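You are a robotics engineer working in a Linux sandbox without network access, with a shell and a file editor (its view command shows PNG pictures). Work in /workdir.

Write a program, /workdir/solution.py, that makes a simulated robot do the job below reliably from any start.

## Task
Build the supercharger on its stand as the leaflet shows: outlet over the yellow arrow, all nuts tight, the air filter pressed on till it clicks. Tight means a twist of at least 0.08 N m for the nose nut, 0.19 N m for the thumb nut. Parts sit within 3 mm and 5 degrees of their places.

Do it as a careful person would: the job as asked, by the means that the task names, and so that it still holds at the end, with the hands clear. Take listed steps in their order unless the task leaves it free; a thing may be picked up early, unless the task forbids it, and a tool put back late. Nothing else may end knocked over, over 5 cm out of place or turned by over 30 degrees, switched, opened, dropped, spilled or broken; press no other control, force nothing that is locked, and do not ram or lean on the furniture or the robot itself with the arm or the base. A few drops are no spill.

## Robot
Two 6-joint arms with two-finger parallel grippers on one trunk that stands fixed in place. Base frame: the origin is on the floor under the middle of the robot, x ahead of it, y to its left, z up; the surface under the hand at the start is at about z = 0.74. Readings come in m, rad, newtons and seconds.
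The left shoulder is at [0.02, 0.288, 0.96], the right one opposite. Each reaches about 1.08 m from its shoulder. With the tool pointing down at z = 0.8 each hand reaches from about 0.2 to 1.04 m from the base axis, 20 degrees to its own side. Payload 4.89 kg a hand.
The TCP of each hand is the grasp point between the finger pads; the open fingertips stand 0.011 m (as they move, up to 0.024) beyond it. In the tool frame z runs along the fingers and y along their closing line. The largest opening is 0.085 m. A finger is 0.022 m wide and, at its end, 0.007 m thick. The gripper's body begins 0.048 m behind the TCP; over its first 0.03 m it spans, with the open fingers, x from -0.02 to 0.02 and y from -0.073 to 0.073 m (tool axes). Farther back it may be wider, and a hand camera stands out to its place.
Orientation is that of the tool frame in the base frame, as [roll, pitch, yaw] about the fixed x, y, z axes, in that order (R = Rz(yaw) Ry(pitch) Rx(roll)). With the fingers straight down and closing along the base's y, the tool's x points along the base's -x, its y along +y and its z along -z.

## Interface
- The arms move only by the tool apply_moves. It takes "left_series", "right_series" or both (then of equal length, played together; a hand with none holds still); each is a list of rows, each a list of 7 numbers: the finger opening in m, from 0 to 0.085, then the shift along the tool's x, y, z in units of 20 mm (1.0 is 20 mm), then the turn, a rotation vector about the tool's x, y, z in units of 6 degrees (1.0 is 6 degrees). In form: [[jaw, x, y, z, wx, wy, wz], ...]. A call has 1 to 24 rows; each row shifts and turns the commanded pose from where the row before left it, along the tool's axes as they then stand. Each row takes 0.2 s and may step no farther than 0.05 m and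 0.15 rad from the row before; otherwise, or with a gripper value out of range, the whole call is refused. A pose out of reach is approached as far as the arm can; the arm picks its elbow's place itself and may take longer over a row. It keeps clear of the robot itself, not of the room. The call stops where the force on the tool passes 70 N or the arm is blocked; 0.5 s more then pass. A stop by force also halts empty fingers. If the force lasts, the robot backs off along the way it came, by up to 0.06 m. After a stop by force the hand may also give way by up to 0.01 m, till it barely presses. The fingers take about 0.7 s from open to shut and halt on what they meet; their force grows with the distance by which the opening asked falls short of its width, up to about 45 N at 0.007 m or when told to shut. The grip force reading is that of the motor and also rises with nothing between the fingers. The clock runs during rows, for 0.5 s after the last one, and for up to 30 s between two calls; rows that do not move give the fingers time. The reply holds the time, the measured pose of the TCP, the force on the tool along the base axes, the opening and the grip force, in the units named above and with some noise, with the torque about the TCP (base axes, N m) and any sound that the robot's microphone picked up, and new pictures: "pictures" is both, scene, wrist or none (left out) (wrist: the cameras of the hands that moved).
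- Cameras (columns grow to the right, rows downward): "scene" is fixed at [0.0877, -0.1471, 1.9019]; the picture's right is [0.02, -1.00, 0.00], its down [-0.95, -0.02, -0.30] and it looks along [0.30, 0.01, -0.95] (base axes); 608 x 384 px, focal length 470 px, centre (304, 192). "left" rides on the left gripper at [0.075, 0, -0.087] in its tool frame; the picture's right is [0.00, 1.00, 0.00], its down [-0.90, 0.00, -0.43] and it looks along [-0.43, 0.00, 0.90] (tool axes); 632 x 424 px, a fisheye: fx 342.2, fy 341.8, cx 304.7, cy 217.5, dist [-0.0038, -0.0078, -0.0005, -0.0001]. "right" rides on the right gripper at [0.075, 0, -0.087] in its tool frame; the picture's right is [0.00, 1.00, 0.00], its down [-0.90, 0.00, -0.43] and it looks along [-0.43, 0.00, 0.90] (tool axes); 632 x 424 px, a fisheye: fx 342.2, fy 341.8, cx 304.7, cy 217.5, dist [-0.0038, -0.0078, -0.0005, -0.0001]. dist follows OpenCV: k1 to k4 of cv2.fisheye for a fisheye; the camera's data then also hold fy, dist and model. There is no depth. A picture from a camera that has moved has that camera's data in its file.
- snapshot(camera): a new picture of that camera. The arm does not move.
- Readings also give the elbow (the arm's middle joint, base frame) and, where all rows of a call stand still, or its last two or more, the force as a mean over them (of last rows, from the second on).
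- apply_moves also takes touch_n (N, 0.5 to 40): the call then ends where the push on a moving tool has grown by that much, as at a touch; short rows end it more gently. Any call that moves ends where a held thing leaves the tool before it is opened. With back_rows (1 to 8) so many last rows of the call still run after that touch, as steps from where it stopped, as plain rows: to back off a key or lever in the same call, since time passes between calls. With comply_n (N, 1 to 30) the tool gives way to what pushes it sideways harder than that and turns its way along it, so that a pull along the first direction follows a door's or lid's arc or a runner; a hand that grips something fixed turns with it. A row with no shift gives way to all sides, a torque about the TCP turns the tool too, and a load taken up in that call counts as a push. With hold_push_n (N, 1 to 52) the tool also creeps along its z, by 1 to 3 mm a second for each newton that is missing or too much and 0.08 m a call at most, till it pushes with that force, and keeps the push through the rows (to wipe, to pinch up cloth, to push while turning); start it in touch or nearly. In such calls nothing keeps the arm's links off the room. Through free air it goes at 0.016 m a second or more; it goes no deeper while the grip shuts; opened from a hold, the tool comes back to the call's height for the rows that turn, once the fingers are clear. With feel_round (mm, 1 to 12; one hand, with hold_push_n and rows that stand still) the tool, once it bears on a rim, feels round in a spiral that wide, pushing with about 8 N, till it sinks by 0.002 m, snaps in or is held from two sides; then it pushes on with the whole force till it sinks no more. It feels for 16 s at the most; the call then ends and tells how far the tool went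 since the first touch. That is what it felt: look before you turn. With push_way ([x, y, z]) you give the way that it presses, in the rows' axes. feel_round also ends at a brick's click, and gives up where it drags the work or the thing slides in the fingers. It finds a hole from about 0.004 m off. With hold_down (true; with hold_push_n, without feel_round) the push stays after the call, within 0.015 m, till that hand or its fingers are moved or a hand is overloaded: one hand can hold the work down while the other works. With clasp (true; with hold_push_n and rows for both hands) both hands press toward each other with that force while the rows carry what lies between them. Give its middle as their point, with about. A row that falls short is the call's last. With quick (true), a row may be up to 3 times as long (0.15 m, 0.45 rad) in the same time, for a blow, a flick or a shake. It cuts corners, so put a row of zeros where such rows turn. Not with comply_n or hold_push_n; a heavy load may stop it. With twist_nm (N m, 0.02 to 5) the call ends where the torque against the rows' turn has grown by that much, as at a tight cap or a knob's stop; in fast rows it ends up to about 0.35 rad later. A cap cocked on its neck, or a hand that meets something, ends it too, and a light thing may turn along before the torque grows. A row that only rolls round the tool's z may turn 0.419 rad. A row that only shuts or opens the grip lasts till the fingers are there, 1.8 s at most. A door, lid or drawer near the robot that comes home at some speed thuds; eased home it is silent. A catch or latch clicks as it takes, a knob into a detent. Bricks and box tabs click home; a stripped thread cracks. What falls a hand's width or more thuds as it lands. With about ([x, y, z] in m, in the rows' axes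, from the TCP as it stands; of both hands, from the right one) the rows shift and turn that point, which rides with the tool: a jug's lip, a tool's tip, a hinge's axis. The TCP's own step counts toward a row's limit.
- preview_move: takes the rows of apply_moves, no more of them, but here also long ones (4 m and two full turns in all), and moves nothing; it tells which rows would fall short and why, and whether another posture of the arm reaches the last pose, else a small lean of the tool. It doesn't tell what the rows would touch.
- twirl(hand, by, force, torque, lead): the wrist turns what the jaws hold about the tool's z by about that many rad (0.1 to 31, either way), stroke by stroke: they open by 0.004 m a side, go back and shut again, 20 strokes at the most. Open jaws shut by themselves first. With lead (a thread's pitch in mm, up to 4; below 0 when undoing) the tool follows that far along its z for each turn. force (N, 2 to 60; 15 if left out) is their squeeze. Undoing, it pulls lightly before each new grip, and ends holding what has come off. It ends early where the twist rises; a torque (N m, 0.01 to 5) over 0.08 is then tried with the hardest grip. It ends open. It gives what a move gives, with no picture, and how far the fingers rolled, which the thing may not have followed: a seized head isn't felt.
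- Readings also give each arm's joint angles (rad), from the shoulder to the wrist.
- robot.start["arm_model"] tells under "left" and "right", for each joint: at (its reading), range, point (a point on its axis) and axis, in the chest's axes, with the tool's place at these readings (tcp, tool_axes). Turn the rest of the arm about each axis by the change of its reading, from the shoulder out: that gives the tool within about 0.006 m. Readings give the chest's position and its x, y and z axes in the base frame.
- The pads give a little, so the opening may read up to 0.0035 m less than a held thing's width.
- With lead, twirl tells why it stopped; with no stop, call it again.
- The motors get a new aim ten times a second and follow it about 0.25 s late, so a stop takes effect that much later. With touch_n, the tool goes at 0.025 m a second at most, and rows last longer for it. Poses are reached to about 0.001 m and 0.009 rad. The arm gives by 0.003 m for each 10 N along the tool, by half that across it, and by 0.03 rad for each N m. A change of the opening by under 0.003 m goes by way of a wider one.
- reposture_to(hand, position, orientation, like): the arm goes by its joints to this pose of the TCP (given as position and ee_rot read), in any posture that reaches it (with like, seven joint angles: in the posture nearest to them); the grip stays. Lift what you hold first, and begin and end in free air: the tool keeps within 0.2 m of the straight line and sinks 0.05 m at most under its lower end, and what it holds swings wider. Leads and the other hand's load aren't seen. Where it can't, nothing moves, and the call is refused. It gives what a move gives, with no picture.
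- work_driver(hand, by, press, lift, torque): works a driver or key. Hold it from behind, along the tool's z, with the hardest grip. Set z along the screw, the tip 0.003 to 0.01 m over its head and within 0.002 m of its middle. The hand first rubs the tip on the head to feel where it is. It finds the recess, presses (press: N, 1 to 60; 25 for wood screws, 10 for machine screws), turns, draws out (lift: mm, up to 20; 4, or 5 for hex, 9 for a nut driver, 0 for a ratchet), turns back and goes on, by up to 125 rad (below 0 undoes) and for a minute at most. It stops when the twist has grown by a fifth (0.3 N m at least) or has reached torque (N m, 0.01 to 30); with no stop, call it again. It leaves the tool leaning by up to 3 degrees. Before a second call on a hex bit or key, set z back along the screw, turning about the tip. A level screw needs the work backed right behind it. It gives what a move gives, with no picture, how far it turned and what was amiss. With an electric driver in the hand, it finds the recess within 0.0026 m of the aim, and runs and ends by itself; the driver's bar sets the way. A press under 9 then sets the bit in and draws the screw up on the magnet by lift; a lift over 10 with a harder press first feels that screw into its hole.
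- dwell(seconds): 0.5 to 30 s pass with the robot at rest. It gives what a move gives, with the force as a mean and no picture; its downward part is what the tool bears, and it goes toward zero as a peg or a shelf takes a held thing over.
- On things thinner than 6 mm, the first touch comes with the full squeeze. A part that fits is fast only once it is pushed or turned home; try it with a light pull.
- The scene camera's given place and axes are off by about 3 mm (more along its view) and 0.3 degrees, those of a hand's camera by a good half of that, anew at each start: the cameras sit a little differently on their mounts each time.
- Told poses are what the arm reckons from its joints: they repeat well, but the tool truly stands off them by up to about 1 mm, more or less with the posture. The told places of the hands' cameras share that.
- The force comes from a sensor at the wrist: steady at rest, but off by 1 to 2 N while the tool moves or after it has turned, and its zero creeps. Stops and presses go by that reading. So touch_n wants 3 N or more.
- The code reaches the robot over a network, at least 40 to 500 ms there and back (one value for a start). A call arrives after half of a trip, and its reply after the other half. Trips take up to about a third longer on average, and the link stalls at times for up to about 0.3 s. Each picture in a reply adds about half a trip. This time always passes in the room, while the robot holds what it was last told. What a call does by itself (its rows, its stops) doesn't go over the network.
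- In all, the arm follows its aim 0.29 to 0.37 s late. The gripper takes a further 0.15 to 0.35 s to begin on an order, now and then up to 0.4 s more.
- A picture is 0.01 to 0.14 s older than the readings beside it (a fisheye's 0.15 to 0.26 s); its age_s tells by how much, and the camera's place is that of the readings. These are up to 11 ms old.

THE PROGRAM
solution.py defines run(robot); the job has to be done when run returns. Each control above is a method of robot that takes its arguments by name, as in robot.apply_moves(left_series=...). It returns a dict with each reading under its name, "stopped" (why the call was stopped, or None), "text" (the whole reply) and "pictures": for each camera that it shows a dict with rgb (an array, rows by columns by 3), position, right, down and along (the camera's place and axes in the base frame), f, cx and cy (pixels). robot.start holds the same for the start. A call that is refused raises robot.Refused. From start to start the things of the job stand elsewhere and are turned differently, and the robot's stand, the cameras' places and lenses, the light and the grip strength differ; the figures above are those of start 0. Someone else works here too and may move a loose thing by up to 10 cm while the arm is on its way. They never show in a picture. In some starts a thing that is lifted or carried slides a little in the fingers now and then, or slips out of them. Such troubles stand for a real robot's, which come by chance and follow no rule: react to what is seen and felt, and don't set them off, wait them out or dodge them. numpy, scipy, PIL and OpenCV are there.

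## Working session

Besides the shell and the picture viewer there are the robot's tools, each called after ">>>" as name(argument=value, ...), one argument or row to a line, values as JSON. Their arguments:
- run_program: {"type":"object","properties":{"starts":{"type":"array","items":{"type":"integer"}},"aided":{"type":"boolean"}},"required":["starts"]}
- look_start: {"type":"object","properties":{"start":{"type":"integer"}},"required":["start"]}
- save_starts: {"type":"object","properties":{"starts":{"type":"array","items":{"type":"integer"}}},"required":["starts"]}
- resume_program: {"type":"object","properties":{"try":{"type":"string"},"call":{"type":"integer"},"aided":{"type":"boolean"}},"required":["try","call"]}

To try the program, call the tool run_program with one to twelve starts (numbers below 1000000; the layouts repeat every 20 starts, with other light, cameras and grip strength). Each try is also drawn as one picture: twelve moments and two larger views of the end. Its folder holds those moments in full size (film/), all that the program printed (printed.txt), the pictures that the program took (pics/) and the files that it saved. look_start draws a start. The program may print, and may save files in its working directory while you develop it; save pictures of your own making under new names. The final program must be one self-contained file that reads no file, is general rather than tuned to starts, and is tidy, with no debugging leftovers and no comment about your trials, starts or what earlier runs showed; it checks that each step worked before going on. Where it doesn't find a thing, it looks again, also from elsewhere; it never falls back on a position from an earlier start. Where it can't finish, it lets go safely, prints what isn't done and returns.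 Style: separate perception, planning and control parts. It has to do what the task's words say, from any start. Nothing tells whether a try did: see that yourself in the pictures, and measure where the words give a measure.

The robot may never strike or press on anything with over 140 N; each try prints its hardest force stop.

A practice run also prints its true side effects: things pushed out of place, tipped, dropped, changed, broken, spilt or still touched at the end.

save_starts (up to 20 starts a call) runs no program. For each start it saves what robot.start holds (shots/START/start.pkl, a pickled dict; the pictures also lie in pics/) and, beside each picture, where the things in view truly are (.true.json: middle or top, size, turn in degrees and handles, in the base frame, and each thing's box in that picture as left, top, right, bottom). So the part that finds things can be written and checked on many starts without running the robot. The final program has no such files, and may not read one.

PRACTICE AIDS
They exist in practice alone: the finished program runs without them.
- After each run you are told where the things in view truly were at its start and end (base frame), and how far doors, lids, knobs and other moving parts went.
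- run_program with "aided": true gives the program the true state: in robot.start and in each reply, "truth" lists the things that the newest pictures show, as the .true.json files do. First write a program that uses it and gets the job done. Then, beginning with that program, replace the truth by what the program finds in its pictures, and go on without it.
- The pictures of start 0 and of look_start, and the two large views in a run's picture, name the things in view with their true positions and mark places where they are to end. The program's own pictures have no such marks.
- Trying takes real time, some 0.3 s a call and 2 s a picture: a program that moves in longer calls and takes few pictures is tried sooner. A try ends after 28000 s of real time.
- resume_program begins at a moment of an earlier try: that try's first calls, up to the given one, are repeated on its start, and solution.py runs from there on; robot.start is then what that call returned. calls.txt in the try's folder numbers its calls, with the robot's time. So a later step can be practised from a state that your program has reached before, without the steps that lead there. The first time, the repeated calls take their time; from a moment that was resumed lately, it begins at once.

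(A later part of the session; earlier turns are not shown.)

```bash
cd /workdir; cat src/60_job.py
```

```text
# ======================================================================
# The job
# ======================================================================

STEEP_LOOK = 13 * DEG       # how far off the upright the camera sees its target
SLANT_LOOK = 30 * DEG


@dataclass
class Hold:
    """A part in a hand."""
    arm: Arm
    part: Part
    width: float
    grip: Frame        # the part in the tool's frame
    seen: Fit          # the same, as the hand's camera last saw it

    @property
    def load(self):
        return self.grip.to_world(self.part.kind.shape.shell(5 * MM)[0])

    @property
    def frame(self):
        return self.arm.frame.carry(self.grip)


class Job:
    TRIES = 10
    LOOKOUT_Z = 1.06

    def __init__(self, robot):
        self.robot = robot
        self.arms = {side: Arm(robot, side) for side in ("right", "left")}
        self.reaches = {side: arm.reach for side, arm in self.arms.items()}
        self.arm = self.bench = None
        self.steps = list(LEAFLET_STEPS)
        self.lookout_yaws = cycle([0.0, 50 * DEG, -50 * DEG])
        self.doubts = []

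    # ----- getting about

    def park(self, arm):
        rest = Pose(np.array([0.40, np.copysign(0.50, arm.reach.base[1]), 1.12]), 0.0)
        if self.bench:
            arm.travel(rest, Room(self.bench))
        else:
            arm.move(arm.pose.at(max(arm.pose.p[2], self.LOOKOUT_Z)))
            arm.go(rest, swing=True)

    def use(self, side):
        """Only one arm is over the bench at a time."""
        if self.arm and self.arm.side != side:
            self.park(self.arm)
        self.arm = self.arms[side]
        return self.arm

    def look_at(self, target, z, yaw=None, slant=STEEP_LOOK):
        """A list with a picture of the target, or an empty one if there is no place to look from."""
        room = Room(self.bench)
        for rise in (0, 0.03, 0.06, 0.09):
            pose = self.arm.reach.vantage(target, z + rise, yaw, slant)
            if pose and room.for_arm(self.arm.reach, pose, WIDEST) > 15 * MM:
                self.arm.jaws = WIDEST
                self.arm.travel(pose, room)
                return [self.arm.look()]
        return []

    # ----- taking stock

    def locate_stand(self):
        """Looks for the stand with the scene camera, and failing that with each hand's."""
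        stand = find_stand([View(self.robot.snapshot(camera="scene")["pictures"]["scene"])])
        for arm in self.arms.values():
            if not stand:
                arm.go(Pose(np.array([0.55, arm.reach.base[1] / 3, 1.15]), 0.0, 15 * DEG), swing=True)
                stand = find_stand([arm.look()])
                self.park(arm)
        if not stand:
            raise Setback("the stand is not to be seen")
        return stand

    def look_over_half(self, yaw=0.0):
        outward = np.sign(self.arm.reach.base[1])
        return [view for ahead, aside in ((0.15, 0.30), (-0.13, 0.26))
                for view in self.look_at(self.bench.stand.origin + (ahead, outward * aside, 0), self.LOOKOUT_Z, yaw)]

    def survey_side(self, arm):
        """Looks over one half of the bench, and learns this arm's camera on the stand."""
        middle, wide = self.bench.stand.origin, self.look_over_half()
        bearing = arm.reach.bearing(middle)
        close = self.look_at(middle, self.LOOKOUT_Z, bearing + wrap(45 * DEG - bearing, 90 * DEG))
        for roll in (0, -2.1, 2.1):
            arm.travel(Pose(middle + 0.19 * UP, bearing + roll), Room(self.bench))
            close.append(arm.look())
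        fit = calibrate(self.bench.stand, close)
        arm.mount, arm.stand, self.bench.stand = fit.mount, fit.frame, fit.frame
        return [view.remounted(arm.mount) for view in wide + close]

    def survey(self):
        for arm in self.arms.values():
            self.park(arm)
        self.bench = Bench(self.locate_stand())
        views = [view for side in self.arms for view in self.survey_side(self.use(side))]
        wide = [view for view in views if view.tool.origin[2] > self.LOOKOUT_Z - 0.02]
        self.bench.find_outline(wide)
        self.bench.find_leaflet(wide)
        self.bench.take_stock(views, self.bench.stand.origin, Bench.RANGE)

    def look_round(self, target, z, yaw=0.0):
        """Pictures of a target from two sides."""
        return [view for turn in (-1, 1)
                for view in self.look_at(target, z, self.arm.reach.bearing(target) + yaw + turn, SLANT_LOOK)]

    def look_for(self, kind):
        """Looks for a lost part: round the hand first, then all over the bench, from new angles each time."""
        bench, yaw = self.bench, next(self.lookout_yaws)
        near = at_height(self.arm.frame.origin, bench.top)
        views = self.look_round(near, bench.top + 0.24, yaw)
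        bench.take_stock(views, near, 0.2, toppled=True, least=bench.PLAIN)
        self.inspect(kind)
        if bench.missing(kind):
            for side in sorted(self.arms, key=lambda side: side != self.arm.side):
                self.use(side)
                views += self.look_over_half(yaw) + self.look_at(bench.stand.origin, self.LOOKOUT_Z, yaw, SLANT_LOOK)
            bench.take_stock(views, bench.stand.origin, bench.RANGE, toppled=True)
            self.inspect(kind)

    def inspect(self, kind):
        """Has a close look at each part of a kind that may not rest as it is thought to."""
        for part in [part for part in self.bench.loose if part.kind is kind and not part.sure]:
            self.use(min(self.arms, key=lambda side: gap(part.middle, self.reaches[side].base) - 0.3 * (side == self.arm.side)))
            self.bench.reconsider(part, self.look_round(part.middle, part.middle[2] + 0.12, next(self.lookout_yaws) / 2))

    def keep_track(self, kind):
        """Makes sure of where all the parts of a kind are."""
        self.inspect(kind)
        if self.bench.missing(kind):
            self.look_for(kind)

    # ----- picking

    def choose(self, parts, seat):
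        """The best plan that the robot can also carry out."""
        for _, plan in islice(ranked_plans(self.bench, self.reaches, parts, seat, self.arm.side), 200):
            before, home = hover(plan.part, plan.pick, plan.width), plan.home
            over = home.shifted(seat.way_out * (seat.stroke + 0.02))
            z = max(before.p[2], over.p[2])
            if self.use(plan.side).can_reach([before.at(z), plan.pick, plan.pick.at(z), over.at(z), home]):
                return plan
        raise NoWay("there is no way to take it to its place")

    def candidates(self, seat):
        """The parts that could go to a seat; one that is stuck on it comes first."""
        self.keep_track(seat.kind)
        parts = [part for part in self.bench.loose if part.kind is seat.kind]
        if not parts:
            raise Setback("it is not to be seen")
        return [part for part in parts if gap(part.middle, seat.frame.origin) < 5 * MM] or parts

    def approach(self, parts, seat):
        """Has a close look at the handiest of the parts, and plans its move."""
        plan = self.choose(parts, seat)
        middle, yaw, slant = plan.part.middle, plan.pick.yaw, STEEP_LOOK
        if plan.part.kind is SPACER and plan.part.frame.upright:
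            yaw, slant = yaw + np.copysign(90 * DEG, wrap(self.arm.reach.bearing(middle) - yaw)), SLANT_LOOK
        views = self.look_at(middle, max(self.bench.top + 0.19, plan.pick.p[2] + 0.08), yaw, slant)
        for view in views:
            self.bench.review(view, plan.part)
        if plan.part not in self.bench.loose:
            self.bench.balked.append(plan.pick)
            raise Setback("it is no longer where it was")
        return self.choose([plan.part], seat), views

    def pick(self, plan, earlier_views):
        arm, part, width = self.arm, plan.part, plan.width
        part.sure = False
        arm.jaws = arm.spread = min(width + SPARE, WIDEST)
        arm.travel(hover(part, plan.pick, width), Room(self.bench))
        seen = self.bench.check(part, arm.look(), *earlier_views)
        if not seen:
            raise Setback("it is no longer where it was")
        pick, part.frame = Pose.nearest(seen.frame.carry(part.frame.relative(plan.pick.frame))), seen.frame
        if room_round(self.bench, part, lowest_tip(pick, width)).for_hand(pick, arm.jaws) < 1.5 * MM:
            raise Setback("there is too little room for the fingers")
        arm.settle(hover(part, pick, width))
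        if not arm.feel(pick, 5, stride=5 * MM):
            arm.settle(pick)
        elif np.linalg.norm(arm.frame.origin - pick.p) > 3 * MM:
            raise Setback("the fingers met something on the way in")
        if not arm.shut_on(width):
            raise Setback("the fingers did not get hold of it")
        view = arm.look()
        held = pinched(part, view)
        self.bench.loose.remove(part)
        arm.heard.clear()
        return Hold(arm, part, width, view.tool.relative(centred(held, view.tool)),
                    seen_grip(part.kind, view.tool.relative(held.frame), view))

    @staticmethod
    def check_grip(hold):
        """Follows the part if it has slid in the fingers."""
        now = seen_grip(hold.part.kind, hold.seen.frame, hold.arm.look(), hold.seen.support)
        if hold.seen.frame.distance_to(now.frame) > 1.5 * MM and now.support > 0.45:
            hold.grip, hold.seen = now.frame.carry(hold.seen.frame.relative(hold.grip)), now

    # ----- fitting

    def carry(self, hold, seat, place):
        """Brings the part to just short of its seat; gives the pose in which it will be home."""
        arm, ahead = hold.arm, seat.way_out * (seat.stroke + 20 * MM)
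        arm.move(arm.pose.shifted(0.03 * UP), stride=0.012)
        arm.travel(tool_pose(place, hold.grip).shifted(ahead), Room(self.bench), hold.load)
        self.check_grip(hold)
        home = tool_pose(place, hold.grip)
        arm.settle(home.shifted(seat.way_out * (seat.stroke + 5 * MM)))
        return home

    @staticmethod
    def slide_on(arm, seat, home, end):
        """Feels the part along its way in, to so far short of home; gives how far short it stays."""
        def short(point):
            return float((point - home.p) @ seat.way_out)

        start, searches = arm.pose, 0
        for _ in range(16):
            before, aimed = short(arm.frame.origin), short(arm.pose.p)
            way, stride = next(((way, stride) for way, stride in ((seat.stroke - 16 * MM, 2 * MM), (end + 5 * MM, 5 * MM))
                                if end < way < min(before, aimed) - 2 * MM), (end, 2 * MM))
            beyond = 3 * MM * (way <= seat.lead)
            touched = arm.feel(start.shifted(seat.way_out * (way - beyond - short(start.p))), 8, stride)
            now = short(arm.frame.origin)
            if now < end + 2 * MM and (touched or way == end):
                break
            if (touched or way == end) and before - now < MM:
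                if searches == 2 or searches and now < end + 5 * MM:
                    break
                arm.feel_round(-seat.way_out)
                searches += 1
                if np.linalg.norm(np.cross(arm.frame.origin - home.p, seat.way_out)) > 7 * MM:
                    break
            start = arm.give_way(seat.way_out) if touched else arm.pose
        return short(arm.frame.origin)

    @staticmethod
    def press(arm, seat, force):
        """Pushes a part on along its way with that force, and eases off again."""
        arm.feel(arm.pose.shifted(-seat.way_out * 0.02), force, MM)
        arm.move(arm.pose.shifted(arm.force @ seat.way_out * 0.15 * MM * seat.way_out))

    def click_on(self, arm, seat):
        for force in (15, 25, 35):
            if not arm.heard & {"snap", "click"}:
                self.press(arm, seat, force)
        if not arm.heard & {"snap", "click"} and not arm.feel(arm.pose.shifted(seat.way_out * 5 * MM), 5, MM):
            raise Setback("it did not click on")

    @staticmethod
    def stand_up(hold, seat, home):
        """Brings a leaning hand upright round a nut that rests on its thread; gives the new home pose."""
        arm = hold.arm
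        upright = pinch(seat.frame.origin + seat.kind.hold * UP, home.yaw, 0.0, hold.width)
        if abs(home.tilt) < 3 * DEG or not arm.reach.allows(upright, upright.shifted(0.04 * UP)):
            return home
        arm.set_jaws(hold.width + 8 * MM)
        arm.go(upright.shifted(seat.lead * UP))
        return upright

    def screw(self, hold, seat, home):
        """Runs a nut down with a light grip, which slips once it is down, and then tightens it; gives its twist."""
        arm, axis, wide = hold.arm, seat.frame.origin, hold.width + 8 * MM
        back, on = turning_arc(arm.reach, room_at(self.bench, seat, None), arm.pose, axis, wide)
        swung, due, twist = 0.0, 2 * np.pi * (seat.lead / PITCH + 0.3), 0.0
        for _ in range(60):
            if due > 0:
                arm.set_jaws(hold.width - 3 * MM)
                sink = np.clip(arm.pose.p[2] - home.p[2], 0, (swung - on) / (2 * np.pi) * PITCH)
                turned = arm.stroke(on - swung, axis, sink)
                swung, due = swung + turned, due + turned
                arm.set_jaws(wide)
                swung += arm.stroke((back if due > 0 else min(back, on + 3)) - swung, axis)
                continue
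            yaw = arm.reach.unwound_yaw(arm.pose)
            twist = max(twist, arm.tighten(axis, hold.width, seat.twist + 0.09))
            swung += arm.reach.unwound_yaw(arm.pose) - yaw
            if twist > seat.twist + 0.04 or "crack" in arm.heard:
                break
            due = 2.0
        return twist

    def fit(self, hold, seat, place):
        """Takes a held part home, and makes it fast if it is a nut or clicks on."""
        arm, name = hold.arm, seat.kind.name
        home = self.carry(hold, seat, place)
        end = max(shortfall(seat, home, hold.width), seat.lead)
        if isinstance(seat, Spare):
            arm.feel(home.shifted((end - MM) * UP), 5)
            return
        short = self.slide_on(arm, seat, home, end)
        guided = end + 10 * MM if seat.kind.symmetry else seat.stroke - 8 * MM
        if short > max(end + 3 * MM, guided * seat.by_weight):
            raise Setback("it would not go on")
        if short > end + 3 * MM:
            arm.feel(home.shifted(short * seat.way_out), 8)
        if seat.push == "click":
            self.click_on(arm, seat)
        elif seat.push:
            self.press(arm, seat, 15)
        elif seat.lead:
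            twist = self.screw(hold, seat, self.stand_up(hold, seat, home))
            if twist < seat.twist or "crack" in arm.heard:
                self.doubts.append(f"a {name} is not tight: it took {twist:.2f} N m")

    def put_back(self, hold, seat):
        """Draws a part off its seat and sets it down where it came from."""
        arm, rest = hold.arm, tool_pose(hold.part.frame, hold.grip)
        if gap(arm.frame.origin, rest.p) > 0.01:
            off = seat.stroke + 0.035 - (hold.frame.origin - seat.frame.origin) @ seat.way_out
            if off > 0 and np.hypot(*seat.frame.to_local(hold.frame.origin)[:2]) < 0.015:
                arm.feel(arm.pose.shifted(seat.way_out * off), 25, 5 * MM)
                self.check_grip(hold)
                rest = tool_pose(hold.part.frame, hold.grip)
            arm.travel(rest.shifted(0.05 * UP), Room(self.bench), hold.load)
        arm.feel(rest.shifted(-2 * MM * UP), 5, 4 * MM)
        self.bench.loose.append(hold.part)

    def height_on_seat(self, seat, place):
        """How far from home a part sits on its seat, by eye and from other sides too if need be; None if not there."""
        kind, middle, yaw = seat.kind, Part(seat.kind, place).middle, self.arm.pose.yaw
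        views = [self.arm.look()]
        for turn in (100 * DEG, -100 * DEG, None):
            support, off = self.bench.seating(kind, place, seat.way_out, views)
            if support > 0.6 and off < 4 * MM:
                return 0.0
            views += self.look_at(middle, middle[2] + 0.08, yaw + turn, SLANT_LOOK) if turn else []
        higher, more, way = max((*self.bench.seating(kind, place.shifted(way * seat.way_out), seat.way_out, views), way)
                                for way in np.arange(3 * MM, seat.stroke + 8 * MM, 5 * MM))
        return way + more if higher > 0.65 and (higher > support + 0.15 or off > 4 * MM) else None

    def confirm(self, seat, place, fitted):
        """Makes sure that a part that was fitted, or else was dropped over its seat, is home."""
        kind, height = seat.kind, self.height_on_seat(seat, place)
        if height is None:
            self.look_for(kind)
            if not fitted or not self.bench.missing(kind):
                raise Setback("it fell off")
        elif height < 4 * MM and (fitted or seat.by_weight):
            return
        elif not (fitted and seat.lead):
            self.bench.loose.append(Part(kind, place.shifted(height * seat.way_out)))
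            raise Setback("it stuck on its way in")
        self.doubts.append(f"a {kind.name} could not be seen at its place")

    def transfer(self, parts, step):
        """Takes one of the parts to a seat that is given from the stand; gives that part at its new place."""
        plan, views = self.approach(parts, step.on(self.bench.stand))
        arm, fitted = self.arm, True
        seat, place = step.on(arm.stand), arm.stand.carry(self.bench.stand.relative(plan.place))
        self.bench.balked += [plan.pick, plan.home]
        hold = self.pick(plan, views)
        try:
            self.fit(hold, seat, place)
        except Setback:
            if not arm.empty:
                self.put_back(hold, seat)
                raise
            if gap(hold.frame.origin, place.origin) > 0.05:
                raise
            fitted = False
        arm.let_go()
        if not isinstance(seat, Spare):
            self.confirm(seat, place, fitted)
        del self.bench.balked[-2:]
        return Part(seat.kind, plan.place, sure=not isinstance(seat, Spare))

    def recover(self, kind, setback):
        print(f"{kind.name}: {setback}")
        self.arm.let_go()

    def set_aside(self, parts):
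        """Takes one of the parts to a free place; if they offer no hold at all, they are looked for anew."""
        spare = spare_seat(self.bench, parts)
        for tipping in (True, False):
            with suppress(NoWay):
                self.bench.loose.append(self.transfer(parts, replace(spare, tipping=tipping)))
                return
        self.bench.forget(parts)
        raise Setback("it offers no hold")

    def clear_stand(self):
        """Sets aside the parts that stand on the stand's own plate, where they would soon be boxed in."""
        bench = self.bench
        for _ in range(self.TRIES):
            kind = next((part.kind for part in bench.loose if bench.on_stand(part)), None)
            if not kind:
                return
            try:
                self.keep_track(kind)
                parts = [part for part in bench.loose if part.kind is kind and bench.on_stand(part)]
                if parts:
                    self.set_aside(parts)
            except (Setback, self.robot.Refused) as setback:
                self.recover(kind, setback)

    def try_step(self, step):
        """Fits a part, or else brings one to where it can be picked for that; tells whether the step is done."""
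        parts = self.candidates(step.on(self.bench.stand))
        try:
            self.bench.seated.append(self.transfer(parts, step))
            return True
        except NoWay:
            self.set_aside(parts)
            return False

    def do_step(self, step):
        for _ in range(self.TRIES):
            try:
                if self.try_step(step):
                    return
            except (Setback, self.robot.Refused) as setback:
                self.recover(step.kind, setback)
        raise Setback(f"the {step.kind.name} could not be fitted")

    def build(self):
        try:
            if not self.bench:
                self.survey()
            self.clear_stand()
            while self.steps:
                self.do_step(self.steps[0])
                self.steps.pop(0)
        except (Setback, self.robot.Refused) as setback:
            print(f"Stopped: {setback}. Not done: {', '.join(step.kind.name for step in self.steps)}.")
        if self.arm:
            self.park(self.arm)
        for doubt in self.doubts:
            print(f"Not sure of this: {doubt}.")


def run(robot):
    Job(robot).build()
```

```bash
cd /workdir; cat tmp/x_tw.py; cat runs/030_start9/printed.txt | cut -c1-300 | head -80; cat dev/wrap.py
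```

```text
def twtest(job,rec):
    job.arm=job.arms['right']; job.arm.jaws=job.arm.spread=.034; job.arm.let_go(); B=job.bench
    B.loose[:]=[p for p in B.loose if p.kind is not THUMB_NUT or gap(p.middle,np.array([.322,-.288,0]))<.01]
    B.missing=lambda kind:0
    def P(*a): rec.note('##',*a)
    def tighten(arm,axis,w,target):
        def yaw():
            arm.look(); t=_truth_of(rec,THUMB_NUT,axis); return '%.0f'%t['yaw'] if t and gap(t['centre'],axis)<.01 else None
        def turn(angle,rate,**o):
            start=arm.pose; y0=arm.reach.unwound_yaw(start)
            steps=arm.steps_along(lambda s:start.swung(s*angle,axis),.04,rate); arm.play(steps[:24],**o); return arm.reach.unwound_yaw(arm.pose)-y0
        def back():
            arm.set_jaws(w+8*MM); arm.stroke(y00-arm.reach.unwound_yaw(arm.pose),axis)
        y00=arm.reach.unwound_yaw(arm.pose)
        P('start yaw',yaw(),'z',arm.frame.origin[2]); arm.set_jaws(arm.jaws); t0=arm.twist(axis); arm.shut_on(w); out=[]
        for i in range(18): turn(-.05,.06); out.append('%d:%s'%((arm.twist(axis)-t0)*1e3,yaw()))
        P('slow',*out)
        for rate in (.03,.1,.1,.2,.41,.41):
            back(); arm.shut_on(w); a=turn(-.7 if rate<.1 else -1.6,rate); P('rate',rate,'turned %.2f'%a,'yaw',yaw(),'T %.2f'%(arm.twist(axis)-t0))
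        back(); arm.set_jaws(0); a=turn(-1.6,.2); P('jaws 0',arm.reply['right_finger_force'],'yaw',yaw())
        for dx,dy,dz in ((0,2,0),(3,0,0),(0,0,3),(0,0,6)):
            back(); p0=arm.pose; arm.move(p0.shifted(dz*MM*UP)); arm.shut_on(w); arm.move(arm.pose.shifted(arm.aim.axes[:,:2]@mm(dx,dy))); F=arm.force; a=turn(-1.2,.2); P('off',dx,dy,dz,F,arm.force,'yaw',yaw())
            arm.set_jaws(w+8*MM); arm.move(replace(p0,yaw=arm.pose.yaw))
        P(arm.heard); arm.let_go(); raise _Stop
    Arm.tighten=tighten
    job.do_step(LEAFLET_STEPS[16])
# dev recorder; exec'd after the sources.  CFG = dict(stop=n steps, resume=path, after=callable)
import pickle,sys,time as _t,io,traceback,os
np.set_printoptions(precision=1,suppress=True,linewidth=200)
_KN={k.name:k for k in PLAINEST_FIRST}; _SH={'STAND':STAND}
class Rec:
    def __init__(s,robot): s.r=robot; s.start=robot.start; s.Refused=robot.Refused; s.n=0; s.log=[]; s.t=robot.start['time_s']; s.truth=robot.start.get('truth'); s.f=open('trace.txt','a')
    def note(s,*a): print(*a,file=s.f); s.f.flush()
    def __getattr__(s,name):
        fn=getattr(s.r,name)
        def call(**k):
            fr=sys._getframe(1); tags=[]
            while fr and len(tags)<6:
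                if fr.f_code.co_name not in ('play','call','<lambda>','<listcomp>','w'): tags.append(fr.f_code.co_name)
                fr=fr.f_back
            s.n+=1
            try: r=fn(**k)
            except s.Refused as e: s.note(s.n,'REFUSED',name,tags,e); raise
            s.t=r.get('time_s',s.t); s.truth=r.get('truth') or s.truth
            lite={a:b for a,b in r.items() if a!='pictures'}; lite['pictures']={c:{a:b for a,b in p.items() if a!='rgb'} for c,p in (r.get('pictures') or {}).items()}
            s.log.append((s.n,name,tags,k,lite))
            side='left' if 'left_series' in k or k.get('hand')=='left' else 'right'; line='%d t%.0f %s'%(s.n,s.t,'<'.join(tags[:3]))
            if side+'_position' in r and name!='preview_move':
                line+=' %s n%d p%s F%s T%s o%.1f'%(side[0],len(k.get(side+'_series',[])),np.array(r[side+'_position'])*1e3,np.array(r[side+'_ft_force']),(np.array(r[side+'_ft_torque'])*1e3).round().astype(int),r[side+'_opening']*1e3)
                line+=''.join(' %s=%s'%(a,str(b)[:140]) for a,b in r.items() if b is not None and (a=='stopped' or a not in s.start and 'mean' not in a and 'allow' not in a and 'stopped in' not in a))
            elif name=='preview_move' and 'fall short' in r['text']: line+=' '+r['text'][:150]
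            s.note(line); return r
        return call
class Pk(pickle.Pickler):
    def persistent_id(s,o):
        if isinstance(o,Kind): return ('kind',o.name)
        if isinstance(o,Rec): return ('robot',0)
        if isinstance(o,type) and o.__name__ in globals() and globals()[o.__name__] is o and o.__module__==Frame.__module__: return ('cls',o.__name__)
def _dump(o):
    if isinstance(o,Kind): return ('K',o.name)
    if isinstance(o,Rec): return ('R',)
    if isinstance(o,(Frame,Part,Bench,Arm,Reach,Seat,Pose,Job,Hold,Plan)): return ('O',type(o).__name__,{a:_dump(b) for a,b in vars(o).items() if a not in ('reply','choices','lookout_yaws') and not callable(b) and not(a=='frame' and isinstance(o,Pose))})
    if isinstance(o,list): return ('L',[_dump(x) for x in o])
    if isinstance(o,dict): return ('D',{a:_dump(b) for a,b in o.items()})
    return ('V',o)
def _load(d,rec=None):
    if d[0]=='K': return _KN[d[1]]
    if d[0]=='R': return rec
    if d[0]=='O':
        o=object.__new__(globals()[d[1]]); o.__dict__.update({a:_load(b,rec) for a,b in d[2].items()}); return o
    if d[0]=='L': return [_load(x,rec) for x in d[1]]
    if d[0]=='D': return {a:_load(b,rec) for a,b in d[1].items()}
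    return d[1]
def _truth_of(rec,kind,p):
    nm={'spacer':'long spacer','bearing':'sealed bearing'}.get(kind.name,kind.name)
    c=[t for t in rec.truth or [] if t['name']==nm]
    return min(c,key=lambda t:np.linalg.norm(np.array(t['centre'])-p)) if c else None
class _Stop(BaseException): pass
def run(robot):
    rec=Rec(robot)
    if CFG.get('resume'):
        f=os.path.dirname(CFG['resume'])+'/start.pkl'; s0=pickle.load(open(f,'rb')); rec.start={**s0,**robot.start,'pictures':s0['pictures']}
    pickle.dump({**rec.start,'pictures':{c:{a:b for a,b in p.items() if a!='rgb'} for c,p in rec.start['pictures'].items()}},open('start.pkl','wb'))
    job=Job(rec); looks=rec.looks=[]; T0=_t.time()
    if CFG.get('resume'):
        n,d=pickle.load(open(CFG['resume'],'rb')); old=_load(d,rec); rec.n=n
        job.bench=old.bench; job.bench.__dict__.setdefault('cradle',None); job.steps=list(LEAFLET_STEPS[len(LEAFLET_STEPS)-len(old.steps):]); job.arm=job.arms[old.arm.side]
        for s_,a in job.arms.items(): o=old.arms[s_]; a.mount,a.stand,a.jaws,a.tool_in_camera=o.mount,o.stand,o.jaws,o.tool_in_camera
    def wrapm(cls,name,post):
        f=getattr(cls,name)
        def w(*a,**k):
            r=f(*a,**k); post(r,*a,**k); return r
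        setattr(cls,name,w)
    def wrapf(name,post):
        f=globals()[name]
        def w(*a,**k):
            r=f(*a,**k); post(r,*a,**k); return r
        globals()[name]=w
    def ck(*a,**k):
        done=len(LEAFLET_STEPS)-len(job.steps)+(1 if len(a)>2 else 0); steps=job.steps; job.steps=list(LEAFLET_STEPS[done:])
        pickle.dump((rec.n,_dump(job)),open('ck%02d.pkl'%done,'wb')); job.steps=steps
        msg='== done %d call %d t%.0f real %.0f'%(done,rec.n,rec.t,_t.time()-T0)
        if len(a)>2 and rec.truth:
            p=job.bench.seated[-1]; t=_truth_of(rec,p.kind,p.middle)
            if t: msg+=' %s truth-seat %s tilt %s'%(p.kind.name,(np.array(t['centre'])-p.middle)*1e3,t['tilt'])
        elif len(a)<=2: msg+=' '+' '.join('%s%d'%(p.kind.name.split()[-1][:3],p.merit*100) for p in job.bench.loose)
        rec.note(msg); save()
        if done>=CFG.get('stop',99): raise _Stop
    def save(): pickle.dump((rec.log,looks),open('log.pkl','wb'))
    wrapm(Job,'survey',ck); wrapm(Job,'clear_stand',lambda *a:rec.note('== cleared call %d'%rec.n)); wrapm(Job,'do_step',ck)
    wrapm(Arm,'look',lambda v,arm:looks.append((rec.n,arm.side,rec.log[-1][2],_dump(v.tool),arm.opening,_dump(arm.mount),_dump(arm.stand),_dump(job.bench))))
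    def chk(r,b,part,*view):
        q=r or part; t=_truth_of(rec,part.kind,q.middle); rec.note('   check',part.kind.name,bool(r),'%.2f'%q.merit,'moved %.1f'%(gap(q.middle,part.middle)*1e3),(q.middle-t['centre'])*1e3 if t else '')
    wrapm(Bench,'check',chk)
    def tr(kind,grip,view):
        m=view.tool.carry(grip).to_world(UP*kind.height/2); t=_truth_of(rec,kind,m)
        return 'true-seen %s tilt %s'%((np.array(t['centre'])-m)@view.tool.axes*1e3,t['tilt']) if t else ''
    def sg(r,kind,grip,view,*a,**k):
        rec.note('   seen_grip',kind.name,'at',r.frame.origin*1e3,'d',(r.frame.origin-grip.origin)*1e3,'rot %.1f'%(Rotation.from_matrix(r.frame.axes@grip.axes.T).as_rotvec()[1]/DEG),'sup %.2f'%r.support,tr(kind,r.frame,view)); looks.append((rec.n,'grip',kind.name,_dump(grip),_dump(r.frame)))
    wrapf('seen_grip',sg)
    wrapm(Bench,'seating',lambda r,b,k,*a:rec.note('   seating',k.name,'%.2f %+.1f'%(r[0],r[1]*1e3)))
    wrapm(Arm,'tighten',lambda r,*a:rec.note('   twist %.2f'%r))
    _so=Job.slide_on
    def so(arm,seat,home,end):
        r=_so(arm,seat,home,end); rec.note('   slid',seat.kind.name,'short %.1f end %.1f'%(r*1e3,end*1e3)); return r
    Job.slide_on=staticmethod(so)
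    def pr(*a): rec.note('   PRINT',*a); sys.stdout.write('%d '%rec.n+' '.join(map(str,a))+'\n')
    globals()['print']=lambda *a,**k: pr(*a) if not k else __import__('builtins').print(*a,**k)
    wrapm(Job,'choose',lambda p,*a:rec.note('   plan',p.part.kind.name,p.side,'yaw %.0f tilt %.0f > yaw %.0f tilt %.0f'%(wrap(p.pick.yaw)/DEG,p.pick.tilt/DEG,p.home.yaw/DEG,p.home.tilt/DEG)))
    try:
        if CFG.get('before'): CFG['before'](job,rec)
        else: job.build()
    except _Stop: pass
    except Exception: print(traceback.format_exc()[-1500:])
    finally: save()
    if CFG.get('after'):
        try: CFG['after'](job,rec)
        finally: save()
```

```bash
cd /workdir; grep '##' runs/030_start9/trace.txt | cut -c1-400; for s in 1 3 4 5 8 9 17 19; do echo -n "$s: "; grep 'twist' runs/028_start$s/trace.txt | awk '{printf "%s ", $2}'; echo; done; cat tmp/tw.py; grep -n "twist\|THUMB_NUT\b" src/10_kit.py src/40_plan.py | head -20
```

```text
## start yaw 65 z 0.8882
## slow 103:65 72:65 70:65 0:65 76:65 118:65 126:64 185:63 214:61 175:60 136:59 85:59 116:59 96:59 75:59 56:59 15:59 96:59
## rate 0.03 turned -0.70 yaw 58 T 0.14
## rate 0.1 turned -1.60 yaw 57 T 0.19
## rate 0.1 turned -1.60 yaw 56 T 0.23
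## rate 0.2 turned -1.60 yaw 55 T 0.22
## rate 0.41 turned -1.60 yaw 55 T 0.22
## rate 0.41 turned -1.60 yaw 55 T 0.23
## jaws 0 22.7 yaw 54
## off 0 2 0 [-1.8 -1.9  2.5] [ 0.5 -8.2 -0.1] yaw 54
## off 3 0 0 [ 2.3  4.8 -0.3] [ 1.7 -5.  -0.9] yaw 53
## off 0 0 3 [ 0. -3.  0.] [-1.1 -7.5 -0.7] yaw 53
## off 0 0 6 [-0.4 -1.3  0. ] [-1.5 -4.2 -0.2] yaw 53
## set()
1: 0.16 0.30 0.36 0.28 0.28 
3: 0.18 0.29 0.29 0.30 0.30 
4: 0.16 0.29 0.28 0.32 0.29 
5: 0.21 0.27 0.32 0.30 0.31 
8: 0.17 0.30 0.26 0.25 0.28 
9: 0.17 0.24 0.18 0.23 0.23 0.22 0.21 0.25 0.19 0.22 0.19 0.19 0.20 0.23 0.25 
17: 0.15 0.26 0.27 0.27 0.31 
19: 0.19 0.31 0.26 0.28 0.29 
exec(open('dev/core.py').read())
R=Run(sys.argv[1]); a,b=int(sys.argv[2]),int(sys.argv[3]); line=''
for n,name,tags,k,r in R.log:
    if a<=n<=b and 'tighten' in tags:
        s='left' if 'left_series' in k else 'right'
        if tags[0]=='stroke': line+=' %d/%.1f'%(r[s+'_ft_torque'][2]*1e3,r[s+'_opening']*1e3)
        else: line+=' [%d: %d o%.1f F%.0f z%.1f]'%(n,r[s+'_ft_torque'][2]*1e3,r[s+'_opening']*1e3,r[s+'_finger_force'],r[s+'_position'][2]*1e3)
    elif line: print(line); line=''
src/10_kit.py:97:THUMB_NUT = kind("thumb nut", [tube(6.2, 0, 5.5, "gold", crisp="sides foot"), tube(12.2, 5.5, 16.8, "gold", bore=3.2)],
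src/10_kit.py:104:PLAINEST_FIRST = [SEAL, NOSE_NUT, COUPLER, PLATE, VOLUTE, WHEEL, JACKET, FILTER, STATOR, THUMB_NUT, BEARING, COLLAR,
src/40_plan.py:142:    twist: float = 0.0     # for a nut: the twist that counts as tight, in N m
src/40_plan.py:199:    seat(WHEEL, 109, 146), seat(NOSE_NUT, 135.5, 146, lead=6.3, twist=0.08), seat(VOLUTE, 89, 155, yaw=-90 * DEG),
src/40_plan.py:200:    *[seat(THUMB_NUT, 124.5, 144, stud, lead=6.5, twist=0.19) for stud in STUDS],
```

```bash
cd /workdir; cat dev/seg.sh; dev/seg.sh 028_start19 960 1060 | cut -c1-230
```

```text
#!/bin/bash
# seg.sh run from to [pattern]
awk -v a=$2 -v b=$3 '{if($1~/^[0-9]+$/)n=$1} n>=a&&n<=b' runs/$1/trace.txt | grep -E "${4:-.}" | sed -E 's/stopped=stopped in row//; s/the force on the tool changed.*/TOUCH/; s/T\[[^]]*\] //; s/ t[0-9]+ / /; s/the commanded pose.*//; s/ +/ /g' | cut -c1-${W:-170}
960 look<pick<transfer
 check outlet coupler True 0.62 moved 0.9 [1. 0.5 0.5]
961 move<go<settle r n1 p[ 691.9 -175.5 822.8] F[-1.3 0.3 0.3] o53.1
962 move<go<settle r n1 p[ 691.1 -174.9 823.7] F[-1.4 0.3 -0.2] o53.1
963 move<feel<pick r n10 p[ 690.9 -162.6 777.6] F[-0.3 -0.7 0.7] o53.1
964 move<go<settle r n1 p[ 691. -162.8 777.7] F[-0.3 -0.9 0.4] o53.1
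965 set_jaws<shut_on<pick r n1 p[ 691. -162.8 777.7] F[-0.3 -0.5 0.6] o40.9
966 look<pick<transfer
 seen_grip outlet coupler at [20.8 -0.1 8.5] d [-0. 0. -0.2] rot 0.1 sup 0.82 true-seen [ 1.5 1. -0.8] tilt 90
967 move<carry<fit r n3 p[ 690.4 -162.8 808.2] F[ 0. -0.2 0. ] o40.9
968 move<travel<carry r n2 p[ 690.7 -162.8 861.6] F[-0.2 -0.4 -0.2] o40.9
969 move<go<travel r n3 p[ 794.6 -158.7 861.9] F[-0.7 -0.5 -0.1] o40.9
970 look<check_grip<carry
 seen_grip outlet coupler at [20.9 -0.2 8.3] d [ 0. -0. -0.2] rot 0.0 sup 0.84 true-seen [ 1.5 0.7 -0.3] tilt 90
971 move<go<settle r n1 p[ 795. -144. 861.7] F[-0.3 -0.9 0.1] o40.9
972 move<feel<slide_on r n11 p[ 794.4 -123.8 862.3] F[-3.3 -2.5 -0.1] o40.9
973 move<feel<slide_on r n4 p[ 794.3 -109.9 861.8] F[-4.3 -2.8 2.6] o40.9
974 move<feel<slide_on r n5 p[ 794.3 -101.2 862.2] F[-3.9 -2.9 0.6] o40.9
 slid outlet coupler short -1.8 end 0.0
975 move<feel<press r n21 p[ 794.3 -100.7 861.8] F[-0.9 -1.5 0.6] o40.9 9 (right hand): TOUCH
976 move<press<fit r n1 p[ 794.3 -100.7 861.8] F[-3.1 -1.1 0.4] o40.9
977 set_jaws<let_go<transfer r n1 p[ 794.5 -100.5 861.3] F[0.3 0.5 0.1] o52.5
978 move<let_go<transfer r n2 p[ 794.7 -107.9 889.9] F[0. 1.1 0.2] o52.5
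979 look<height_on_seat<confirm
 seating outlet coupler 0.83 -1.2
== done 19 call 979 real 3411 outlet coupler truth-seat [-0.4 0.4 -1. ] tilt 90
980 can_reach<choose<approach
 plan air filter right yaw 75 tilt 8 > yaw 15 tilt 8
981 move<travel<look_at r n1 p[ 794.9 -107.7 930.1] F[0.4 0.9 0. ] o85.3
982 move<go<travel r n2 p[ 898.6 -124.4 930.3] F[0.3 0.7 0.6] o85.3
983 look<look_at<approach
 check air filter True 0.19 moved 0.5 
984 can_reach<choose<approach
 plan air filter right yaw 75 tilt 8 > yaw 15 tilt 8
985 move<travel<pick r n1 p[ 892.9 -148.6 930.1] F[0.9 1.4 0.1] o65.3
986 move<go<travel r n3 p[ 892.7 -148.3 831.2] F[0.8 1. 0.7] o65.3
987 look<pick<transfer
 check air filter True 0.33 moved 0.6 
988 move<go<settle r n1 p[ 892.6 -148.4 831.2] F[0.9 0.8 0.8] o65.3
989 move<go<settle r n1 p[ 892.6 -148.4 831.2] F[0.9 1. 0.5] o65.3
990 move<feel<pick r n8 p[ 892.8 -143.8 793.9] F[-0.2 -0.1 0.5] o65.3
991 move<go<settle r n1 p[ 892.8 -143.9 794.1] F[0.2 0.1 0.1] o65.3
992 move<go<settle r n1 p[ 893.7 -143.8 793.5] F[ 0.2 -0.3 0.1] o65.3
993 set_jaws<shut_on<pick r n1 p[ 893.5 -143.8 794. ] F[-0.6 -0.1 2.2] o52.5
994 look<pick<transfer
 seen_grip air filter at [ 4.7 -0. 53.6] d [-0.2 0.1 0.1] rot -0.7 sup 0.71 
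995 move<carry<fit r n3 p[ 893.6 -143.6 823.2] F[ 0.1 -0.1 -1.1] o52.5
996 move<travel<carry r n4 p[ 894.1 -143.5 972.8] F[ 0. -0.1 -1.2] o52.5
997 move<go<travel r n8 p[838.9 -0.5 972.5] F[ 1.7 0.5 -0.1] o52.5
998 look<check_grip<carry
 seen_grip air filter at [ 4.6 0.1 53.7] d [-0.1 0.1 0.1] rot -0.0 sup 0.72 
999 move<go<settle r n1 p[839. -0.9 958.3] F[1.5 0.4 0.3] o51.6
1000 move<go<settle r n1 p[838.4 -0.8 958. ] F[ 1.6 0.1 -0.2] o51.6
1001 move<feel<slide_on r n3 p[838.7 -0.8 946.3] F[0.1 0.5 1.3] o51.6
1002 move<feel<slide_on r n5 p[838.6 0. 944.9] F[0.2 0.6 0.8] o51.6 5 (right hand): TOUCH
1003 move<feel<slide_on r n4 p[838.6 0. 944.9] F[0.5 0.9 0.4] o51.6 4 (right hand): TOUCH
1004 feel_round<slide_on<so r n2 p[838.6 0. 944.9] F[-0.4 -1. 0.5] o51.6 2 (right hand): it sank and bears again, or is held from two sides; 
1005 move<feel<slide_on r n4 p[838.6 0. 944.9] F[0.6 0. 1.1] o51.6 4 (right hand): TOUCH
 slid air filter short 4.2 end 0.0
1006 move<feel<put_back r n9 p[838.9 -0.2 987.6] F[-0.4 0.2 -1. ] o51.6 heard=pop
1007 look<check_grip<put_back
 seen_grip air filter at [ 4.8 0.1 54. ] d [0. 0.1 0.4] rot 0.7 sup 0.65 
1008 move<travel<put_back r n8 p[ 894. -144. 987.7] F[-1.2 -0.1 -0.9] o51.6
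1009 move<go<travel r n4 p[ 893.7 -144. 844.1] F[-1.4 0. -1.5] o51.6
1010 move<feel<put_back r n14 p[ 893.3 -144.8 798.1] F[-0.4 -0.4 1.5] o51.6 14 (right hand): TOUCH
 PRINT air filter: it would not go on
1011 set_jaws<let_go<recover r n1 p[ 893.3 -144.8 798.1] F[-0.7 -0.4 0.1] o65.3
1012 move<let_go<recover r n2 p[ 892.7 -149. 827.9] F[-0.1 -0.4 -1.4] o65.3
1013 move<travel<look_at r n2 p[ 892.6 -148.7 917.7] F[-0.4 -0.2 -0.7] o85.3
1014 move<go<travel r n6 p[ 837. -119.1 917.4] F[ 3.5 -0.3 0.2] o85.3
1015 look<look_at<look_round
1016 move<travel<look_at r n7 p[ 896.5 -186.8 917.1] F[ 0.2 -0.1 -1.2] o85.3
1017 move<go<travel r n1 p[ 895.7 -186.9 887.9] F[ 0.8 0. -0.6] o85.3
1018 look<look_at<look_round
1019 can_reach<choose<approach
 plan air filter right yaw 105 tilt 8 > yaw 45 tilt 8
1020 move<travel<look_at r n1 p[ 895.8 -186.8 930. ] F[ 0.3 -0.7 -0.9] o85.3
1021 move<go<travel r n1 p[ 890.8 -125.7 929.7] F[ 0.3 -1. -0.7] o85.3
1022 look<look_at<approach
 check air filter True 0.21 moved 0.2 
1023 can_reach<choose<approach
 plan air filter right yaw 105 tilt 8 > yaw 45 tilt 8
1024 move<travel<pick r n1 p[ 896.9 -150.2 930.1] F[-0.2 -0.3 -0.9] o65.3
1025 move<go<travel r n3 p[ 896.9 -150. 831.8] F[-0.3 -0.5 -0.5] o65.3
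1026 look<pick<transfer
 check air filter True 0.28 moved 0.1 
1027 move<feel<pick r n8 p[ 896.1 -144.6 793.4] F[0. 0. 0.] o65.3
1028 move<go<settle r n1 p[ 896.1 -144.6 793.6] F[ 0.1 0. -0.1] o65.3
1029 move<go<settle r n1 p[ 895.2 -144.9 793.6] F[ 0.3 0.4 -0.6] o65.3
1030 set_jaws<shut_on<pick r n1 p[ 895.3 -144.9 793.9] F[0.5 0.3 0.1] o52.8
1031 look<pick<transfer
 seen_grip air filter at [ 4.7 -0. 53.1] d [-0.2 0.1 -0. ] rot -0.6 sup 0.65 
1032 move<carry<fit r n3 p[ 894.8 -144.6 823.3] F[ 0. 0. -1.1] o52.8
1033 move<travel<carry r n4 p[ 894.6 -144.5 972.9] F[-0.3 0. -1.1] o52.8
1034 move<go<travel r n8 p[839.1 -1.2 972.2] F[ 1.2 0.5 -0.5] o52.8
1035 look<check_grip<carry
 seen_grip air filter at [ 4.6 -0.1 53.2] d [-0.1 -0.1 0.1] rot 0.0 sup 0.69 
1036 move<go<settle r n1 p[839.3 -1.4 957.8] F[ 1.4 0.7 -0.4] o52.8
1037 move<go<settle r n1 p[839.3 -1.5 957.7] F[1.5 0.8 0.2] o52.8
1038 move<feel<slide_on r n3 p[839.2 -1.7 944.9] F[-0.7 1. -0.7] o52.8
1039 move<feel<slide_on r n5 p[839.1 -0.7 940.8] F[0.3 2.6 1.1] o52.8 5 (right hand): TOUCH
 slid air filter short 0.5 end 0.0
1040 set_jaws<let_go<transfer r n1 p[839.1 -2. 940.8] F[ 0.1 -0.3 0. ] o65.5
1041 move<let_go<transfer r n2 p[836.6 -5. 970.3] F[ 0.3 -0.2 -0.7] o65.5
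1042 look<height_on_seat<confirm
 seating air filter 0.74 -0.3
== done 20 call 1042 real 3611
1043 move<travel<park r n4 p[ 809.1 -14.6 1119.8] F[0.1 0. 0.1] o65.5
1044 move<go<travel r n10 p[ 398.5 -499.7 1118.7] F[ 1.8 0.1 -0.5] o65.5
```

```bash
cd /workdir; for s in 1 3 4 5 8 9 17 19; do echo "-- $s"; grep -E 'heard=' runs/028_start$s/trace.txt | sed -E 's/ p\[.*heard=/ heard=/' | cut -c1-120; grep 'slid air' runs/028_start$s/trace.txt; done; grep -E '^(1001|1002|1003|1004|1005|1039) ' runs/028_start19/trace.txt | cut -c1-400
```

```text
-- 1
869 t1367 move<feel<slide_on r n5 heard=snap
   slid air filter short -0.2 end 0.0
-- 3
945 t1791 move<feel<slide_on r n5 heard=snap
   slid air filter short -0.0 end 0.0
-- 4
824 t1344 move<feel<slide_on r n5 heard=snap
   slid air filter short 0.0 end 0.0
-- 5
890 t1400 move<feel<slide_on r n5 heard=snap
   slid air filter short -0.2 end 0.0
-- 8
945 t1779 move<feel<slide_on r n5 heard=snap
   slid air filter short -0.0 end 0.0
-- 9
1255 t1707 move<feel<slide_on r n5 heard=snap
   slid air filter short 0.4 end 0.0
-- 17
970 t1432 move<feel<slide_on r n5 heard=snap
   slid air filter short -0.1 end 0.0
-- 19
322 t598 move<go<travel l n8 heard=thud
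1002 t1921 move<feel<slide_on r n5 heard=snap
1006 t1933 move<feel<put_back r n9 heard=pop
1039 t1989 move<feel<slide_on r n5 heard=snap
   slid air filter short 4.2 end 0.0
   slid air filter short 0.5 end 0.0
1001 t1919 move<feel<slide_on r n3 p[838.7  -0.8 946.3] F[0.1 0.5 1.3] T[ 0 80 10] o51.6
1002 t1921 move<feel<slide_on r n5 p[838.6   0.  944.9] F[0.2 0.6 0.8] T[-50 -30   0] o51.6 stopped=stopped in row 5 (right hand): the force on the tool changed by as much as was asked; the commanded pose now lies on the row's line, as far  heard=snap
1003 t1923 move<feel<slide_on r n4 p[838.6   0.  944.9] F[0.5 0.9 0.4] T[  0 -70   0] o51.6 stopped=stopped in row 4 (right hand): the force on the tool changed by as much as was asked; the commanded pose now lies on the row's line, as far 
1004 t1928 feel_round<slide_on<so r n2 p[838.6   0.  944.9] F[-0.4 -1.   0.5] T[ 50 -20  10] o51.6 stopped=stopped in row 2 (right hand): it sank and bears again, or is held from two sides; the commanded pose is now the measured one the right tool went since the first touch=[0.0, 0.0001, 0.0]
1005 t1930 move<feel<slide_on r n4 p[838.6   0.  944.9] F[0.6 0.  1.1] T[-40  40  10] o51.6 stopped=stopped in row 4 (right hand): the force on the tool changed by as much as was asked; the commanded pose now lies on the row's line, as far 
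1039 t1989 move<feel<slide_on r n5 p[839.1  -0.7 940.8] F[0.3 2.6 1.1] T[ 70  10 -20] o52.8 stopped=stopped in row 5 (right hand): the force on the tool changed by as much as was asked; the commanded pose now lies on the row's line, as far  heard=snap
```

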